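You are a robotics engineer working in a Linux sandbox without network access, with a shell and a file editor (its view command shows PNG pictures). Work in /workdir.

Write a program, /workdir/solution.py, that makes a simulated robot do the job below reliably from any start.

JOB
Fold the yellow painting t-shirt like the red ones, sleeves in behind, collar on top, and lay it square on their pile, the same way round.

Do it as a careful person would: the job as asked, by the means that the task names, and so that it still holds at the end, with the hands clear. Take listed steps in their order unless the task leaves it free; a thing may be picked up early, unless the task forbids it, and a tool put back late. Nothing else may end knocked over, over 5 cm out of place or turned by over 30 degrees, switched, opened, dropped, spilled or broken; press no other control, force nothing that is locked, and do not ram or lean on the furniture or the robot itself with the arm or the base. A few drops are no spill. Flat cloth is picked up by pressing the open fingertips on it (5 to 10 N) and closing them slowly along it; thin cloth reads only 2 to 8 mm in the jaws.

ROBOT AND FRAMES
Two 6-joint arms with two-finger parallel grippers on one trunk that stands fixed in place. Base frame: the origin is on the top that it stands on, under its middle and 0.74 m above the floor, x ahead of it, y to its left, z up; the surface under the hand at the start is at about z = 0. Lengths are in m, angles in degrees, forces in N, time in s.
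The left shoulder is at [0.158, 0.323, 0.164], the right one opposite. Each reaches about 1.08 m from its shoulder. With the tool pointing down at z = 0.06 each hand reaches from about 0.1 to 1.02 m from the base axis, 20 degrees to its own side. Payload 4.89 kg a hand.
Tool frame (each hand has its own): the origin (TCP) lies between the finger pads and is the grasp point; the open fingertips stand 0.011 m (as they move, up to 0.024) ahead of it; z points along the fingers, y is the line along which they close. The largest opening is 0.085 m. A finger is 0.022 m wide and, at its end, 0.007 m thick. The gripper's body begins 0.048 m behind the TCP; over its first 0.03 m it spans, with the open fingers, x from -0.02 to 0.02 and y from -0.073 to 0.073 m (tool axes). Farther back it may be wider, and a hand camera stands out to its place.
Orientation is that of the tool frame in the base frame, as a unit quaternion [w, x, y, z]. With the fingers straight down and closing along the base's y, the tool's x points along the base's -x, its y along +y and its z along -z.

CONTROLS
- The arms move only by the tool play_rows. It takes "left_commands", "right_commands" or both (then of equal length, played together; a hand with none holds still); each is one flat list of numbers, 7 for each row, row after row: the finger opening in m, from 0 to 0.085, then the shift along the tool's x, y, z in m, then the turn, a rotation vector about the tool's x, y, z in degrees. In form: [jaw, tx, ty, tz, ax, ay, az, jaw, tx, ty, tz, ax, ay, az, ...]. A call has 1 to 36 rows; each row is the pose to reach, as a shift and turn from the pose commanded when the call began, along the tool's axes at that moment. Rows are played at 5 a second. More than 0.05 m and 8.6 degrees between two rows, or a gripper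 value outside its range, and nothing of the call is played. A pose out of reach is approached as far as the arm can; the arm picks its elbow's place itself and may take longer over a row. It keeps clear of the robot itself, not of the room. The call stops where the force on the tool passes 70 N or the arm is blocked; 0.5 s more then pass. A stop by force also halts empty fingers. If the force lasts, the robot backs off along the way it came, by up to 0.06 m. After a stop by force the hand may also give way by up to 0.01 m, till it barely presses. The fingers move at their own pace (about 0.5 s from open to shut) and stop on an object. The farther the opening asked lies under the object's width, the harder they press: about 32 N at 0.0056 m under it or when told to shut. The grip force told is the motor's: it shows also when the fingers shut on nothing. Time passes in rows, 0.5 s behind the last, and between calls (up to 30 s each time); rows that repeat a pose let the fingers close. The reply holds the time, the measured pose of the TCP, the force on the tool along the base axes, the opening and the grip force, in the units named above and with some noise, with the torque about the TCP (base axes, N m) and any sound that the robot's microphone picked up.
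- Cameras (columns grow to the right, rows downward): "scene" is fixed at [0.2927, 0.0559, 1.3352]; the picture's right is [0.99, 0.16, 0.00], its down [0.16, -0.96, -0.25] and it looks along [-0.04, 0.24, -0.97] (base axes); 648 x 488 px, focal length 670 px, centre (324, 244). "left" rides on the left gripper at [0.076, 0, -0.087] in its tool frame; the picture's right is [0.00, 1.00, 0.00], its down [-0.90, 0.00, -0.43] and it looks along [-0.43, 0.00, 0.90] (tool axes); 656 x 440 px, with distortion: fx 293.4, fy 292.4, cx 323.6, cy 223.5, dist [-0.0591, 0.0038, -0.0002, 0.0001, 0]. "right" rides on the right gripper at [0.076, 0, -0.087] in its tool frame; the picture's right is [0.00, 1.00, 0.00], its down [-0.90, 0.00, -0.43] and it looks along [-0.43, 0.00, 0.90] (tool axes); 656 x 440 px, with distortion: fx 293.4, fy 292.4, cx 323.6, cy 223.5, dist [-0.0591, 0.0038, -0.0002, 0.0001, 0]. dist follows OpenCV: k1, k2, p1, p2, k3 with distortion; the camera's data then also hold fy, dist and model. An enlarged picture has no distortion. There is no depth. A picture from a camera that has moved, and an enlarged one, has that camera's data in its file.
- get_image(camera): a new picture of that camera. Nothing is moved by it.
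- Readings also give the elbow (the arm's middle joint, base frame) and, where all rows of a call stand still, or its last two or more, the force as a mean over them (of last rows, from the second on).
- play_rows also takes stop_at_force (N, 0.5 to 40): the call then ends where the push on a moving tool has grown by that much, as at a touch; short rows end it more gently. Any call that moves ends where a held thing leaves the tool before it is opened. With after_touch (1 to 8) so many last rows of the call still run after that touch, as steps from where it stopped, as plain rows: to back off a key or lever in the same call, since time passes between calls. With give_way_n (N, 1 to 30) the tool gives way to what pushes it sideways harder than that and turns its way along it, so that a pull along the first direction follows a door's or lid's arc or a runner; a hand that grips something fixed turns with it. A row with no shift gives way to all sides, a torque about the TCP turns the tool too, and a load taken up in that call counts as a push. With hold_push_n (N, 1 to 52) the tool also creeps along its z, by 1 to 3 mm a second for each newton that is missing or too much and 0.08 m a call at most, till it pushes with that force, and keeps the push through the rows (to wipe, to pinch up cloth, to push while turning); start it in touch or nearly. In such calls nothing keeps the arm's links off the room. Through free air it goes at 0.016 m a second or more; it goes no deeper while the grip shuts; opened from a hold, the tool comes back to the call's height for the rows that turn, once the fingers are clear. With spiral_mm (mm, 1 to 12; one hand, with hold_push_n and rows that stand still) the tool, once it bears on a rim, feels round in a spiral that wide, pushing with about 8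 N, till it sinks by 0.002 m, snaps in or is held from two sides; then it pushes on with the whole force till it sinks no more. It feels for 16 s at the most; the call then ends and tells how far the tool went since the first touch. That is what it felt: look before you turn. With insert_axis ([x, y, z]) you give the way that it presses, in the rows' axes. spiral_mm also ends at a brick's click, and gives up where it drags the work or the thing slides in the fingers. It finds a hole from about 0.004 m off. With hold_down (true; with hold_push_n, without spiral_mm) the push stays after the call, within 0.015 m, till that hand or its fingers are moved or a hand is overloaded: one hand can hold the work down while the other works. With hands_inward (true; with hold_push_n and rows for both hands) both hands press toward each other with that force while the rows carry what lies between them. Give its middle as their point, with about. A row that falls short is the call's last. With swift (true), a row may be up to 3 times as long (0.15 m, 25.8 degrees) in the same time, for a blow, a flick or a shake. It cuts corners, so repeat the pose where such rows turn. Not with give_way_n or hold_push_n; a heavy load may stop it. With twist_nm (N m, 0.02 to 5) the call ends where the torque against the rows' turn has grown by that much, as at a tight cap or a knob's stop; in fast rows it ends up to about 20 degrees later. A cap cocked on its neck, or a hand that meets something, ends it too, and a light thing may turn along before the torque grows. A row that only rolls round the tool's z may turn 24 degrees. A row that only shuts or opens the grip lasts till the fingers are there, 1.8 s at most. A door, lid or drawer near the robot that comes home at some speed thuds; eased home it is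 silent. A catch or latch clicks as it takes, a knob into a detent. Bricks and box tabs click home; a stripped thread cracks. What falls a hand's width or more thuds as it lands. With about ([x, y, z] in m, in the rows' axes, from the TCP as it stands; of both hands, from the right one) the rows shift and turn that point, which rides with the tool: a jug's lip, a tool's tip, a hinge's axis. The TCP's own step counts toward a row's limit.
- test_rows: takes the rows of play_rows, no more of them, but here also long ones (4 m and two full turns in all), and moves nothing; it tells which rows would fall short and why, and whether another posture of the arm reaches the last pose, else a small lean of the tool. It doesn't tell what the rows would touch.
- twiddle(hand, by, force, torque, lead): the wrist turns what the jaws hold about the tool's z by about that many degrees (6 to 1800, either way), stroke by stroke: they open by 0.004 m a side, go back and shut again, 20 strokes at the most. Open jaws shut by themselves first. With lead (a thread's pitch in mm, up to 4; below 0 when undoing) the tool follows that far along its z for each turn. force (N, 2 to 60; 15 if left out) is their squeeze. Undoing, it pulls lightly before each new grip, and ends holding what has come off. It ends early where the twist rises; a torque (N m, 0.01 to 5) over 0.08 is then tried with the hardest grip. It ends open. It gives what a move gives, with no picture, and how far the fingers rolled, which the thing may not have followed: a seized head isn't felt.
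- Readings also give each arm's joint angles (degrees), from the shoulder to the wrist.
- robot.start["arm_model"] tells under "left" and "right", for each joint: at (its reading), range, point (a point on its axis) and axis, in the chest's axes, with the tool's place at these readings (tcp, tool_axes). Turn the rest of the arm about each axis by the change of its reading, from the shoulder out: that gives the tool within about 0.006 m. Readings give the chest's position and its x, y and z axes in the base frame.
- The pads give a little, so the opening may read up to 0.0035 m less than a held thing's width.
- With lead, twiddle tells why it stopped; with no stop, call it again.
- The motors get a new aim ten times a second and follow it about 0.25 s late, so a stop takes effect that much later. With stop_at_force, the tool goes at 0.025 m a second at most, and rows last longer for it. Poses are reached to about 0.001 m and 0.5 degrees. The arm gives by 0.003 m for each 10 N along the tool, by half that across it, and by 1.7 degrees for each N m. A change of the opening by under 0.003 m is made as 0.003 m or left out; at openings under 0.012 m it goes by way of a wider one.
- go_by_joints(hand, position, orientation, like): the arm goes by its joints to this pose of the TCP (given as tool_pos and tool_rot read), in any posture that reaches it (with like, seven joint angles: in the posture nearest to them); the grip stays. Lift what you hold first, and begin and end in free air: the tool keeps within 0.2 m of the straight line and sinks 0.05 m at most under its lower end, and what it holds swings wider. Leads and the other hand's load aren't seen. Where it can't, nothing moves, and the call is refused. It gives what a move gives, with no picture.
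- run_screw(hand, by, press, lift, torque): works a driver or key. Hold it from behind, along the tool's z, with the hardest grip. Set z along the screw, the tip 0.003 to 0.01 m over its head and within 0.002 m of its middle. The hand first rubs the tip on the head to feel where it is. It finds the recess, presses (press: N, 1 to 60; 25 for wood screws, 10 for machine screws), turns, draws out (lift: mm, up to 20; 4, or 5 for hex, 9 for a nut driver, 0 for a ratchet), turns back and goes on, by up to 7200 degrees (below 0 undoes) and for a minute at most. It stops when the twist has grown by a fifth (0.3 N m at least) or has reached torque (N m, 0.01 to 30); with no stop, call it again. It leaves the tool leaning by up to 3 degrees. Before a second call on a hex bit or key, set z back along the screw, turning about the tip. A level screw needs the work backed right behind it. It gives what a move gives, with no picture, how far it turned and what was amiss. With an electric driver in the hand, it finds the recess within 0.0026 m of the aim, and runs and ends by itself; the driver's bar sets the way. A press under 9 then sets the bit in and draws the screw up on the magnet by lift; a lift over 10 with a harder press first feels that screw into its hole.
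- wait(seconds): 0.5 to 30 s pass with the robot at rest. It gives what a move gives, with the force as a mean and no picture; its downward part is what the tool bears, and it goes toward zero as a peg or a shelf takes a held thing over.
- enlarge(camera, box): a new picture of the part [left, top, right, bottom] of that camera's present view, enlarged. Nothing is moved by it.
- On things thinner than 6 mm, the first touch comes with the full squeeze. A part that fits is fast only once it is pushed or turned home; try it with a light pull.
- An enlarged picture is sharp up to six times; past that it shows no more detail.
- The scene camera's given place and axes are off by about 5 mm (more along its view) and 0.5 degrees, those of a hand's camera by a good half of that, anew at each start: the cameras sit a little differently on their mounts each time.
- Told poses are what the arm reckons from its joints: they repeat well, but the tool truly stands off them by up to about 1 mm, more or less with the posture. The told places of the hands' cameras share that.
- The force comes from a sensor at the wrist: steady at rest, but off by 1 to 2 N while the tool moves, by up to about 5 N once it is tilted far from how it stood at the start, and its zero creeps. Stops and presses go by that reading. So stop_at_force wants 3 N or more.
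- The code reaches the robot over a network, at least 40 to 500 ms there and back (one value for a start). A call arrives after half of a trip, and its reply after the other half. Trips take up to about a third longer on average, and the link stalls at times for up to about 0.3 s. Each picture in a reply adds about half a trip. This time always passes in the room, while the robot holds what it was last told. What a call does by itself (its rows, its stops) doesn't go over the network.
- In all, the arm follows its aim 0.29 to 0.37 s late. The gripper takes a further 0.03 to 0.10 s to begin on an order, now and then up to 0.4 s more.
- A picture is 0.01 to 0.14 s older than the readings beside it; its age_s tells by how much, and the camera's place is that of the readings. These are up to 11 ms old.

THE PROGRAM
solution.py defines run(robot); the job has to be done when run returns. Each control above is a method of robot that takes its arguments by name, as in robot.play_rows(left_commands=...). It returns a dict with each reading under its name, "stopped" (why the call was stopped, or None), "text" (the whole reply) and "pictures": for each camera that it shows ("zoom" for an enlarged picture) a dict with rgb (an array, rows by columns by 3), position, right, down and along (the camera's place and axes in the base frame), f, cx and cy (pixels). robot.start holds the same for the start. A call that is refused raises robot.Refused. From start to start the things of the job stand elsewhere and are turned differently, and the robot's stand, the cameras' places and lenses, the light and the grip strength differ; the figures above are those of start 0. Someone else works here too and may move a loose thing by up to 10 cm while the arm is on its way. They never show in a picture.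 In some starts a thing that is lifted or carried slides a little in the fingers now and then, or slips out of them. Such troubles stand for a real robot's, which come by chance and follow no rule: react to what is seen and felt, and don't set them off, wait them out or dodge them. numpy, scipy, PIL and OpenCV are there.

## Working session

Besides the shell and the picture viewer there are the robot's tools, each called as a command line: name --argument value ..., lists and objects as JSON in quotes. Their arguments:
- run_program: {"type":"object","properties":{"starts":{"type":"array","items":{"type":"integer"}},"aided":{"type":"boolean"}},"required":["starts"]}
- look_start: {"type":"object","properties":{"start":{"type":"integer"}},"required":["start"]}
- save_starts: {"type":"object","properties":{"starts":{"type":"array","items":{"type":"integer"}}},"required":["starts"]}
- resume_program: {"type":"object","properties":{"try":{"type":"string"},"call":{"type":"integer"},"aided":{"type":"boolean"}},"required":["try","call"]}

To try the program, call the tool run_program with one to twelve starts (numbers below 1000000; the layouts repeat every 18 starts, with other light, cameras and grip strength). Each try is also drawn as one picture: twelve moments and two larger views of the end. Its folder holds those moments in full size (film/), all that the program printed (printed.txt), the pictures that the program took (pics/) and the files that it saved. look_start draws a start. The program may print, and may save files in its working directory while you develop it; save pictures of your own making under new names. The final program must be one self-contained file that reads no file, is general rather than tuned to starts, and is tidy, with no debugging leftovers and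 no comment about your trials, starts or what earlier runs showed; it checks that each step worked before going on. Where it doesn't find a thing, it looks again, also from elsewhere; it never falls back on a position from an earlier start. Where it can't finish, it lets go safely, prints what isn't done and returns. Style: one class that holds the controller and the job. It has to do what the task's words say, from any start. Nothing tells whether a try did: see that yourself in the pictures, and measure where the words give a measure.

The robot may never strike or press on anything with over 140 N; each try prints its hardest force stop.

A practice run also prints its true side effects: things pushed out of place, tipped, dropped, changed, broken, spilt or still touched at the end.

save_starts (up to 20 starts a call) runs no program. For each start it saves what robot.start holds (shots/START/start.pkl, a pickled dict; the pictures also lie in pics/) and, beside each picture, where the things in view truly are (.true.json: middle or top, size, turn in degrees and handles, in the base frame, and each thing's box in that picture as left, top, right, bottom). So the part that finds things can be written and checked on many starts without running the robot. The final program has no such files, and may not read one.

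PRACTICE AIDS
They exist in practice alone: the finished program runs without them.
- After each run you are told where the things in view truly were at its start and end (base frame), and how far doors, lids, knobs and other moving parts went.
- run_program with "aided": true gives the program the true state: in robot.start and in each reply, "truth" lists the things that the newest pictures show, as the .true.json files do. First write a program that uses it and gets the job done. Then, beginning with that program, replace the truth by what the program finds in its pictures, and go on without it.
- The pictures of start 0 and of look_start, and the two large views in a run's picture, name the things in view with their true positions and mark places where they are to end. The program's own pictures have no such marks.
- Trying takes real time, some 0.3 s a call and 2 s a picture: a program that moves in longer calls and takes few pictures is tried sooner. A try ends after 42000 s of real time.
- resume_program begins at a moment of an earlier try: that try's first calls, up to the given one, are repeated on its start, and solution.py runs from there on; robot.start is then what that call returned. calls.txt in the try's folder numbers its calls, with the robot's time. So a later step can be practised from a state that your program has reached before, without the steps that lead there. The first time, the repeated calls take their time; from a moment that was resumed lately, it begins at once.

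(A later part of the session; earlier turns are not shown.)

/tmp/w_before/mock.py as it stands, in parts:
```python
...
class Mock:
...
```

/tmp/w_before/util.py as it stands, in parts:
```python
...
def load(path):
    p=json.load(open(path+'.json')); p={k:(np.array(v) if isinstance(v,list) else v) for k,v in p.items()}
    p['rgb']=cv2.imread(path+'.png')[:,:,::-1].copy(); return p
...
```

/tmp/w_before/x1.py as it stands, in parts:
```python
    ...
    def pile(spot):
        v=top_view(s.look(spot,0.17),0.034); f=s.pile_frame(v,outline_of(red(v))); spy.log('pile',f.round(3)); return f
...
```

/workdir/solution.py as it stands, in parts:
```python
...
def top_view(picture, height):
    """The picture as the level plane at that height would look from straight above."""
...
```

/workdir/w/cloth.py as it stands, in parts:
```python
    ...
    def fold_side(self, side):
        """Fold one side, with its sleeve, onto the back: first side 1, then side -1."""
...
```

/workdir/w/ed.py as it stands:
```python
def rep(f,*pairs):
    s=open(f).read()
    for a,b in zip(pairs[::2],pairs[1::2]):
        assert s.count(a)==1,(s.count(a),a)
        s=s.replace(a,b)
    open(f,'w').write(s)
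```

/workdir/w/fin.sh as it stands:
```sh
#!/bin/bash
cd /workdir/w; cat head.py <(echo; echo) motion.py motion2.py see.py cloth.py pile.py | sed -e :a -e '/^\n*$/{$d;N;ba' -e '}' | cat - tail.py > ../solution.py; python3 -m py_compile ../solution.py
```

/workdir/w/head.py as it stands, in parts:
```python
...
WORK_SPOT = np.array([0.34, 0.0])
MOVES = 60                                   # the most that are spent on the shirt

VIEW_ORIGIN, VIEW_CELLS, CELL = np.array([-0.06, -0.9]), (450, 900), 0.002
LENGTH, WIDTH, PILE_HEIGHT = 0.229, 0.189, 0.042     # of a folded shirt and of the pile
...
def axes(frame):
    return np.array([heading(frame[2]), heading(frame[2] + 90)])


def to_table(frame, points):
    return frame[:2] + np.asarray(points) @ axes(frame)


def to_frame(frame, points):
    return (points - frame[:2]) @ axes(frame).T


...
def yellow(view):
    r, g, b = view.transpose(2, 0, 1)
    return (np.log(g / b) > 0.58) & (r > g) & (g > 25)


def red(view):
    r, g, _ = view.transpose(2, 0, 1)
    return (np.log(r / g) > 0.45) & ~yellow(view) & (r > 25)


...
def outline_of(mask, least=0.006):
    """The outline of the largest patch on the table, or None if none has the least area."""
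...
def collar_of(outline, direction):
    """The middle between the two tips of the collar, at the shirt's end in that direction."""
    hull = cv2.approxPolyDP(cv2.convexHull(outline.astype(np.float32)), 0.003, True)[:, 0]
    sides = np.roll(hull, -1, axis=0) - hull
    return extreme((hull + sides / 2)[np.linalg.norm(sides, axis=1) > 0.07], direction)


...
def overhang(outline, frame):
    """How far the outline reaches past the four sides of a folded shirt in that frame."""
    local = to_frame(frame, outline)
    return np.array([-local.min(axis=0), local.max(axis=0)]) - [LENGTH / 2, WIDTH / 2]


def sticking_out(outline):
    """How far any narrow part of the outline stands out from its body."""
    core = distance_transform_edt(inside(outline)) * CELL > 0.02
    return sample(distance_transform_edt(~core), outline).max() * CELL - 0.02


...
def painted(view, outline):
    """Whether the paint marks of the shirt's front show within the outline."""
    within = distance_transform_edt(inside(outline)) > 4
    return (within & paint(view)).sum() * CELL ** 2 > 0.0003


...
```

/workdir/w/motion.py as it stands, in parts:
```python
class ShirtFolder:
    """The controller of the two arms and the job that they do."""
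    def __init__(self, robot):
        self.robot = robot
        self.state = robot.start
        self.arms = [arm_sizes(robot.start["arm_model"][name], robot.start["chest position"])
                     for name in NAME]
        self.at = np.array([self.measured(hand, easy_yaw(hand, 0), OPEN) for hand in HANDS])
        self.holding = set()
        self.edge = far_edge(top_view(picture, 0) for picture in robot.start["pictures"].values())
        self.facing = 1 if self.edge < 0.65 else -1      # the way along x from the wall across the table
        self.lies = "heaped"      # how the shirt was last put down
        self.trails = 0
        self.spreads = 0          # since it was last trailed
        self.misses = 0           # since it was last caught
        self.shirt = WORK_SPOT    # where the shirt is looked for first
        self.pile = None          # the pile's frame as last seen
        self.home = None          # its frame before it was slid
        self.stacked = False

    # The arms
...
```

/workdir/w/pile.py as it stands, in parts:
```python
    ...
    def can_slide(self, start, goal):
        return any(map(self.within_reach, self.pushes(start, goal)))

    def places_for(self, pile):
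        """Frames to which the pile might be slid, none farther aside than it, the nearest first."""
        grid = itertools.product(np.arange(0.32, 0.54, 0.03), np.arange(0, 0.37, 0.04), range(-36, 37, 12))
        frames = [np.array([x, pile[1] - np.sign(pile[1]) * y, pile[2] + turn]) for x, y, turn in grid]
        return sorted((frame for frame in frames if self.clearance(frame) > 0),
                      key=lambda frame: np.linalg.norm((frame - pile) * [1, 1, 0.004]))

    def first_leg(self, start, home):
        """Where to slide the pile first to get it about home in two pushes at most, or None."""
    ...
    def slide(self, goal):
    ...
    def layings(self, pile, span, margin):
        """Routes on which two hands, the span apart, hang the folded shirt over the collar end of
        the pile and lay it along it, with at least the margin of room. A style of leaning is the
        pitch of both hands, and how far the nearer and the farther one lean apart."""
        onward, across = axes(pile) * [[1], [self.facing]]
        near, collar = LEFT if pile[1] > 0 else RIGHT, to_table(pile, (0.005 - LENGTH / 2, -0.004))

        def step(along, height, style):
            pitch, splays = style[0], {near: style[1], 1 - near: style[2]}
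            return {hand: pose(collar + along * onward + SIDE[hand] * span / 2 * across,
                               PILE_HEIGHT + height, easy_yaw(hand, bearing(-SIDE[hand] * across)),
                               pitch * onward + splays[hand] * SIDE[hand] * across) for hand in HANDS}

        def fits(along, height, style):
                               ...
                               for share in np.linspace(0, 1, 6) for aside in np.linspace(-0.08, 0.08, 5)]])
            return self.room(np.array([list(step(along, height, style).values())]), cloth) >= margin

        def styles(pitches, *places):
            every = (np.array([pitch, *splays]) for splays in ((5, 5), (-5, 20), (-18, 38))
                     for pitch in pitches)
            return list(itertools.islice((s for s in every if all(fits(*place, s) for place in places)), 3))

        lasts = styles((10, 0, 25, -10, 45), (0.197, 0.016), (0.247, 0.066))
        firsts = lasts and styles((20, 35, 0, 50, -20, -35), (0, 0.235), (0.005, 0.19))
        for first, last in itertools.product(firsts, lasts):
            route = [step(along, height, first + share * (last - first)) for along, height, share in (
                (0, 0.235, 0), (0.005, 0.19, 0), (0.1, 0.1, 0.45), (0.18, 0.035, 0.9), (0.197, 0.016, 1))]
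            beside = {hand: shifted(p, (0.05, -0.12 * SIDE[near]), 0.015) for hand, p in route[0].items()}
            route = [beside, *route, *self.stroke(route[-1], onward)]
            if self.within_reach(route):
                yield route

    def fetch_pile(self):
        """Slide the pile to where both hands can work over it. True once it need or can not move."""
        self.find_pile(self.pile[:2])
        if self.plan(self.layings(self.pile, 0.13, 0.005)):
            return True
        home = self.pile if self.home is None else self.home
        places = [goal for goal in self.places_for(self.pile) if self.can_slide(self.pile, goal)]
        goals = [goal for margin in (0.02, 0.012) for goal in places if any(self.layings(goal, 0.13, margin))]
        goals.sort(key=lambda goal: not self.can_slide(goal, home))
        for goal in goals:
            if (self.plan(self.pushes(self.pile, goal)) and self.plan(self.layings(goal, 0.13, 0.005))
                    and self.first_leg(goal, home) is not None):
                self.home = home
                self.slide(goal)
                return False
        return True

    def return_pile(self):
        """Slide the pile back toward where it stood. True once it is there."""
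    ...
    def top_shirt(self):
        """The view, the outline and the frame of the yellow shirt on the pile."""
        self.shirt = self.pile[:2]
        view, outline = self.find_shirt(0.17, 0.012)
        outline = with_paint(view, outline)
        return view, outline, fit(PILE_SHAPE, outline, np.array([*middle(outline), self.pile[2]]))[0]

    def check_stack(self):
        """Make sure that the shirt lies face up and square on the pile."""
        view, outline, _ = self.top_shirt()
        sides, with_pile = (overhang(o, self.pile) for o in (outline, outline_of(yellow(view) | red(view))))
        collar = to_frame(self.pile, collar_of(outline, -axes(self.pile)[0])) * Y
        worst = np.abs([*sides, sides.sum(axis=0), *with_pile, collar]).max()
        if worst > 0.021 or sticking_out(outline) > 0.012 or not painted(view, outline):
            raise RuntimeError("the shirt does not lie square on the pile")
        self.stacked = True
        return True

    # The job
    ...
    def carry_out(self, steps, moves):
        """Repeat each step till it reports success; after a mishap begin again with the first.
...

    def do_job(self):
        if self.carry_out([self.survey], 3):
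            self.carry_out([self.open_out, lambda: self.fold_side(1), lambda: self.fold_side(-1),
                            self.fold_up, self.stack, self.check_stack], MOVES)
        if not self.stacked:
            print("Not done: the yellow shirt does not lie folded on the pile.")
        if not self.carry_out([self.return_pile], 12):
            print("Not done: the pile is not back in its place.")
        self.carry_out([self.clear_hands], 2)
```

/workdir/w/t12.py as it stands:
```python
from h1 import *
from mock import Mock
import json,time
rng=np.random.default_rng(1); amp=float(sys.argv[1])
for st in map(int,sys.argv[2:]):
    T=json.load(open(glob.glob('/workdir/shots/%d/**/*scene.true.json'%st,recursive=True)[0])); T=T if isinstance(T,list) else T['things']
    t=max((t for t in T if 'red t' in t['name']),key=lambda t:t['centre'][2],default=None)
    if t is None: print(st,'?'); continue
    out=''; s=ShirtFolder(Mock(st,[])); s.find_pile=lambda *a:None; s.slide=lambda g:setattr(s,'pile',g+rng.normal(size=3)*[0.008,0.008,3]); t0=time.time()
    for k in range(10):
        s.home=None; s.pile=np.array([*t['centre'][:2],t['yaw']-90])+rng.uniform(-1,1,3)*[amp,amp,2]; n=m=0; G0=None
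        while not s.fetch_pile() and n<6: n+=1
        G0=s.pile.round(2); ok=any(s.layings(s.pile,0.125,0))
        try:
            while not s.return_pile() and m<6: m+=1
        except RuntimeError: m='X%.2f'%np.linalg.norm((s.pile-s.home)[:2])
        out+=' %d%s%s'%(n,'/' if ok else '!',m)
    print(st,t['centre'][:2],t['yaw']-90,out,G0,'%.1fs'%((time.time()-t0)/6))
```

View /tmp/m.png

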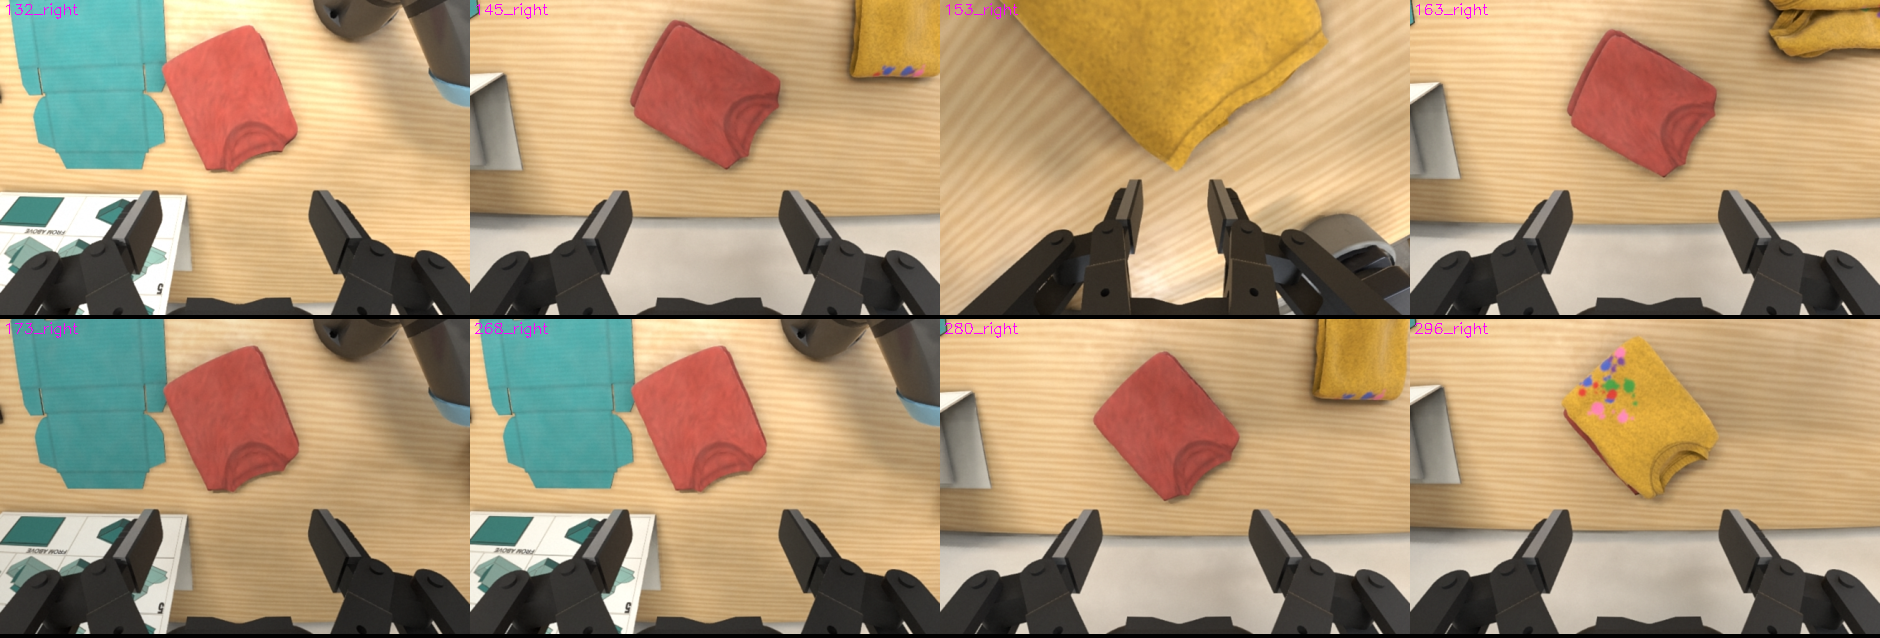

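```bash
cd /workdir/w; grep -n "stacked\|MOVES" head.py motion.py motion2.py see.py cloth.py pile.py; python - <<'E'
from ed import rep
rep('head.py','''MOVES = 60                                   # the most that are spent on the shirt
''','''ATTEMPTS, MOVES = 5, 60                      # the most times the shirt is stacked, and moves for each
''')
rep('motion.py','''        self.stacked = False
''','''        self.aim = np.array([-0.006, -0.004])      # where the shirt is hung, from the pile's collar end
''')
rep('pile.py','to_table(pile, (0.005 - LENGTH / 2, -0.004))','to_table(pile, self.aim - LENGTH / 2 * X)',
'(0.197, 0.016), (0.247, 0.066))','(0.207, 0.016), (0.257, 0.066))',
'(0.1, 0.1, 0.45), (0.18, 0.035, 0.9), (0.197, 0.016, 1))]','(0.105, 0.1, 0.45), (0.19, 0.035, 0.9), (0.207, 0.016, 1))]',
'''                self.slide(goal)
                return False
        return True
''','''                self.slide(goal)
                return False
        return self.return_pile()
''',
'''    def check_stack(self):
        """Make sure that the shirt lies face up and square on the pile."""
        view, outline, _ = self.top_shirt()
        sides, with_pile = (overhang(o, self.pile) for o in (outline, outline_of(yellow(view) | red(view))))
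        collar = to_frame(self.pile, collar_of(outline, -axes(self.pile)[0])) * Y
        worst = np.abs([*sides, sides.sum(axis=0), *with_pile, collar]).max()
        if worst > 0.021 or sticking_out(outline) > 0.012 or not painted(view, outline):
            raise RuntimeError("the shirt does not lie square on the pile")
        self.stacked = True
        return True
''','''    def check_stack(self):
        """Whether the shirt lies face up and square on the pile. Its offset corrects the aim."""
        view, outline, _ = self.top_shirt()
        sides, with_pile = (overhang(o, self.pile) for o in (outline, outline_of(yellow(view) | red(view))))
        offset = (sides[1] - sides[0]) / 2
        collar = to_frame(self.pile, collar_of(outline, -axes(self.pile)[0]))[1] - offset * Y
        self.aim = self.aim - np.clip(offset / 2, -0.008, 0.008)
        worst = np.abs([*sides, sides.sum(axis=0), *with_pile, collar]).max()
        return worst <= 0.021 and sticking_out(outline) <= 0.012 and painted(view, outline)
''',
'''    def do_job(self):
        if self.carry_out([self.survey], 3):
            self.carry_out([self.open_out, lambda: self.fold_side(1), lambda: self.fold_side(-1),
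                            self.fold_up, self.stack, self.check_stack], MOVES)
        if not self.stacked:
            print("Not done: the yellow shirt does not lie folded on the pile.")
''','''    def fold_and_stack(self):
        """True once the shirt lies square on the pile. If it does not, it is taken off and done anew."""
        steps = [self.open_out, lambda: self.fold_side(1), lambda: self.fold_side(-1), self.fold_up, self.stack]
        for _ in range(ATTEMPTS):
            if not self.carry_out(steps, MOVES):
                break
            if self.carry_out([self.check_stack], 1):
                return True
            print("The shirt does not lie square on the pile.")
        return False

    def do_job(self):
        if not (self.carry_out([self.survey], 3) and self.fold_and_stack()):
            print("Not done: the yellow shirt does not lie neatly folded on the pile.")
''')
E
tail -c 200 cloth.py | cat -A | tail -3; head -3 pile.py; ./fin.sh; awk 'length>110' ../solution.py; time (for l in 0 1 2 3 4 5 6 7 8 9 10 11 12 13 14 15 16 17; do echo $l; done | xargs -P 6 -n 1 python t12.py 0.012 2>&1 | sort -n); nproc
```

```text
head.py:33:MOVES = 60                                   # the most that are spent on the shirt
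motion.py:20:        self.stacked = False
pile.py:214:        self.stacked = True
pile.py:264:                            self.fold_up, self.stack, self.check_stack], MOVES)
pile.py:265:        if not self.stacked:
        done = self.fold(outline, choices, [0.016 * onward] * 2, 0.5 * onward, "fold the hem up")$
        self.shirt = self.shirt + 0.1 * done * onward$
        return done$
    # The pile

    @staticmethod
        steps = [self.open_out, lambda: self.fold_side(1), lambda: self.fold_side(-1), self.fold_up, self.stack]
0 [0.31, 0.433] -5.0  0/0 0/0 0/0 1/1 1/1 1/1 1/1 0/0 1/1 0/0 [ 0.32  0.44 -5.11] 3.6s
1 [0.325, 0.494] -29.0  0/0 0/0 0/0 0/0 0/0 0/0 0/0 0/0 0/0 0/0 [  0.32   0.49 -27.12] 0.3s
2 [0.321, 0.476] 23.0  0/0 0/0 0/0 0/0 0/0 0/0 0/0 0/0 0/0 0/0 [ 0.32  0.47 24.88] 0.7s
3 [0.269, -0.588] -178.0  1/1 1/2 1/2 1/1 1/1 1/1 0!0 1/1 1/1 1/1 [   0.39   -0.39 -202.6 ] 26.9s
4 [0.428, 0.465] 3.0  0/0 0/0 0/0 0/0 0/0 0/0 0/0 0/0 0/0 0/0 [0.42 0.46 4.88] 0.5s
5 [0.292, 0.461] 3.0  1/1 1/1 1/1 1/1 1/1 1/1 1/1 1/1 1/1 1/1 [0.31 0.39 3.89] 9.3s
6 [0.297, 0.518] 21.0  0/0 0/0 0/0 1/1 1/1 1/1 1/1 0/0 1/1 0/0 [ 0.31  0.53 20.89] 11.6s
7 [0.255, -0.633] -157.0  1/1 1/1 1/1 1/1 1/1 1/2 1/1 1/2 1/1 1/1 [   0.5    -0.35 -132.96] 34.6s
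8 [0.392, 0.479] 2.0  0/0 0/0 0/0 0/0 0/0 0/0 0/0 0/0 0/0 0/0 [0.39 0.47 3.88] 0.5s
9 [0.336, 0.504] 19.0  0/0 0/0 0/0 0/0 0/0 0/0 0/0 0/0 0/0 0/0 [ 0.33  0.5  20.88] 0.5s
10 [0.313, 0.511] -24.0  1/2 1/2 0/0 0/0 0/0 0/0 0/0 0/0 0/0 0/0 [  0.31   0.51 -22.99] 2.9s
11 [0.239, -0.676] -152.0  1/2 1/2 1/1 1/2 1/2 1/2 1/1 1/2 1/1 1/1 [   0.5    -0.31 -134.87] 44.4s
12 [0.33, 0.444] -16.0  0/0 0/0 0/0 0/0 0/0 0/0 0/0 0/0 0/0 0/0 [  0.32   0.44 -14.12] 0.4s
13 [0.294, 0.497] 18.0  0/0 0/0 0/0 1/1 1/1 1/1 1/1 1/1 1/1 0/0 [ 0.3   0.51 17.13] 9.7s
14 [0.324, 0.462] 27.0  0/0 0/0 0/0 0/0 0/0 0/0 0/0 0/0 0/0 0/0 [ 0.32  0.45 28.88] 0.6s
15 [0.369, 0.607] 33.0  1/1 1/1 1/1 1/1 1/1 1/1 1/1 1/3 1/1 1/1 [ 0.38  0.49 21.04] 12.3s
16 [0.387, 0.447] -21.0  0/0 0/0 0/0 0/0 0/0 0/0 0/0 0/0 0/0 0/0 [  0.38   0.44 -19.12] 0.3s
17 [0.352, 0.467] 3.0  0/0 0/0 0/0 0/0 0/0 0/0 0/0 0/0 0/0 0/0 [0.35 0.46 4.88] 0.5s
2
real	4m50.970s
user	8m17.917s
sys	0m1.247s
```

```bash
cd /workdir/w; python - <<'E'
from ed import rep
rep('motion.py','''        self.aim = np.array([-0.006, -0.004])      # where the shirt is hung, from the pile's collar end
''','''        self.aim = -0.004 * Y     # the offset, in the pile's frame, at which the hands lay the shirt
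''')
rep('pile.py','''        lasts = styles((10, 0, 25, -10, 45), (0.207, 0.016), (0.257, 0.066))
        firsts = lasts and styles((20, 35, 0, 50, -20, -35), (0, 0.235), (0.005, 0.19))
        for first, last in itertools.product(firsts, lasts):
            route = [step(along, height, first + share * (last - first)) for along, height, share in (
                (0, 0.235, 0), (0.005, 0.19, 0), (0.105, 0.1, 0.45), (0.19, 0.035, 0.9), (0.207, 0.016, 1))]
''','''        lasts = styles((10, 0, 25, -10, 45), (0.201, 0.016), (0.251, 0.066))
        firsts = [(hang, style) for hang in (-0.007, 0) if lasts
                  for style in styles((20, 35, 0, 50, -20, -35), (hang, 0.235), (hang + 0.004, 0.19))]
        for (hang, first), last in itertools.product(firsts, lasts):
            way = (hang, 0.235), (hang + 0.004, 0.19), (0.1, 0.1), (0.183, 0.035), (0.201, 0.016)
            route = [step(*place, first + share * (last - first))
                     for place, share in zip(way, (0, 0, 0.45, 0.9, 1))]
''','''        steps = [self.open_out, lambda: self.fold_side(1), lambda: self.fold_side(-1), self.fold_up, self.stack]
''','''        steps = [self.open_out, lambda: self.fold_side(1), lambda: self.fold_side(-1),
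                 self.fold_up, self.stack]
''','''    # The pile
''','''
    # The pile
''')
E
./fin.sh; awk 'length>110' ../solution.py; grep -n -B2 -A1 "^    # " ../solution.py | grep -c "^[0-9]*-$"; time (for l in 0 3 5 6 10 13; do echo $l; done | xargs -P 2 -n 1 python t12.py 0.012 2>&1 | sort -n)
```

```text
14
0 [0.31, 0.433] -5.0  0/0 0/0 0/0 1/1 1/1 1/1 1/1 0/0 1/1 0/0 [ 0.32  0.44 -5.11] 1.4s
3 [0.269, -0.588] -178.0  1/1 1/2 1/2 1/1 1/1 1/1 0!0 1/1 1/1 1/1 [   0.39   -0.39 -202.6 ] 11.1s
5 [0.292, 0.461] 3.0  1/1 1/1 1/1 1/1 1/1 1/1 1/1 1/1 1/1 1/1 [0.31 0.39 3.89] 3.7s
6 [0.297, 0.518] 21.0  0/0 0/0 0/0 1/1 1/1 1/1 1/1 0/0 1/1 0/0 [ 0.31  0.53 20.89] 4.7s
10 [0.313, 0.511] -24.0  0/0 0/0 0/0 0/0 0/0 0/0 0/0 0/0 0/0 0/0 [  0.31   0.5  -22.12] 0.3s
13 [0.294, 0.497] 18.0  0/0 0/0 0/0 1/1 1/1 1/1 1/1 1/1 1/1 0/0 [ 0.3   0.51 17.13] 3.6s
real	1m24.696s
user	2m29.791s
sys	0m0.404s
```

```bash
cd /workdir/w; cat > t19.py <<'E'
from h1 import *
from mock import Mock
np.set_printoptions(suppress=True,precision=3,linewidth=200)
rng=np.random.default_rng(2); s=ShirtFolder(Mock(3,[])); print(s.edge)
for k in range(24):
    p=np.array([0.269,-0.588,182])+rng.uniform(-1,1,3)*[0.014,0.014,8]
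    places=[g for g in s.places_for(p) if s.can_slide(p,g)]
    G=[[g for g in places if any(s.layings(g,0.13,m))] for m in (0.02,0.012,0.006)]
    print(p,len(places),[len(g) for g in G],[sum(s.can_slide(a,p) for a in g) for g in G],[s.first_leg(g,p) is not None for g in G[1][:2]])
E
time python t19.py
```

```text
0.726
[  0.262  -0.594 187.028] 1 [0, 0, 0] [0, 0, 0] []
[  0.258  -0.585 185.657] 0 [0, 0, 0] [0, 0, 0] []
[  0.26  -0.6  178.4 ] 40 [23, 25, 27] [0, 0, 0] [True, True]
[  0.273  -0.586 176.401] 52 [24, 27, 28] [0, 0, 0] [True, True]
[  0.267  -0.583 180.765] 26 [14, 16, 19] [0, 0, 0] [True, True]
[  0.273  -0.575 184.929] 11 [6, 7, 9] [0, 0, 0] [True, True]
[  0.266  -0.597 179.535] 45 [24, 26, 28] [0, 0, 0] [True, True]
[  0.269  -0.577 186.409] 3 [2, 2, 3] [0, 0, 0] [True, True]
[  0.264  -0.576 181.535] 8 [5, 5, 6] [0, 0, 0] [True, True]
[  0.274  -0.599 175.673] 75 [40, 46, 48] [0, 0, 0] [True, True]
[  0.261  -0.577 184.877] 0 [0, 0, 0] [0, 0, 0] []
[  0.279  -0.584 180.505] 46 [22, 24, 27] [0, 0, 0] [True, True]
[  0.269  -0.585 187.794] 5 [3, 3, 3] [0, 0, 0] [True, True]
[  0.267  -0.577 183.819] 4 [3, 3, 3] [0, 0, 0] [True, True]
[  0.278  -0.588 185.08 ] 30 [12, 14, 15] [0, 0, 0] [True, True]
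[  0.264  -0.587 177.46 ] 44 [22, 26, 27] [0, 0, 0] [True, True]
[  0.258  -0.601 185.231] 1 [0, 0, 0] [0, 0, 0] []
[  0.268  -0.577 187.363] 0 [0, 0, 0] [0, 0, 0] []
[  0.266  -0.575 183.473] 2 [2, 2, 2] [0, 0, 0] [True, True]
[  0.276  -0.591 177.139] 60 [31, 34, 36] [0, 0, 0] [True, True]
[  0.26   -0.597 183.661] 8 [6, 6, 7] [0, 0, 0] [True, True]
[  0.258  -0.601 187.328] 0 [0, 0, 0] [0, 0, 0] []
[  0.258  -0.589 181.816] 1 [1, 1, 1] [0, 0, 0] [True]
[  0.272  -0.588 188.997] 8 [6, 7, 7] [0, 0, 0] [True, True]
real	2m37.081s
user	2m37.188s
sys	0m0.072s
```

```bash
cd /workdir/w; cat > t20.py <<'E'
from h1 import *
from mock import Mock
np.set_printoptions(suppress=True,precision=3,linewidth=200)
for st,n,pile in ((202,'177_left',(0.429,0.468,3.3)),(209,'388_right',(0.505,-0.35,229.4)),(214,'144_left',(0.383,0.449,340.2))):
    s=ShirtFolder(Mock(st%18,[])); s.pile=np.array(pile); s.lies='on the pile'; v=top_view(load('/workdir/runs/036_start%d/pics/%s'%(st,n)),0.054); s.find=lambda *a:(v,outline_of(yellow(v)))
    print(st,s.carry_out([s.check_stack],1),s.aim); r=next(s.layings(s.pile,0.13,0),None)
    if r: print([to_frame(s.pile,(p[0][:2]+p[1][:2])/2).round(3).tolist() for p in r[1:6]])
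E
python t20.py; cp ../solution.py old/final_v3.py
```

```text
202 False [-0.008 -0.006]
[[-0.13, -0.006], [-0.126, -0.006], [-0.023, -0.006], [0.06, -0.006], [0.078, -0.006]]
209 False [-0.006 -0.009]
[[-0.127, -0.009], [-0.123, -0.009], [-0.02, -0.009], [0.063, -0.009], [0.081, -0.009]]
214 True [ 0.001 -0.004]
[[-0.12, -0.004], [-0.116, -0.004], [-0.013, -0.004], [0.07, -0.004], [0.088, -0.004]]
```

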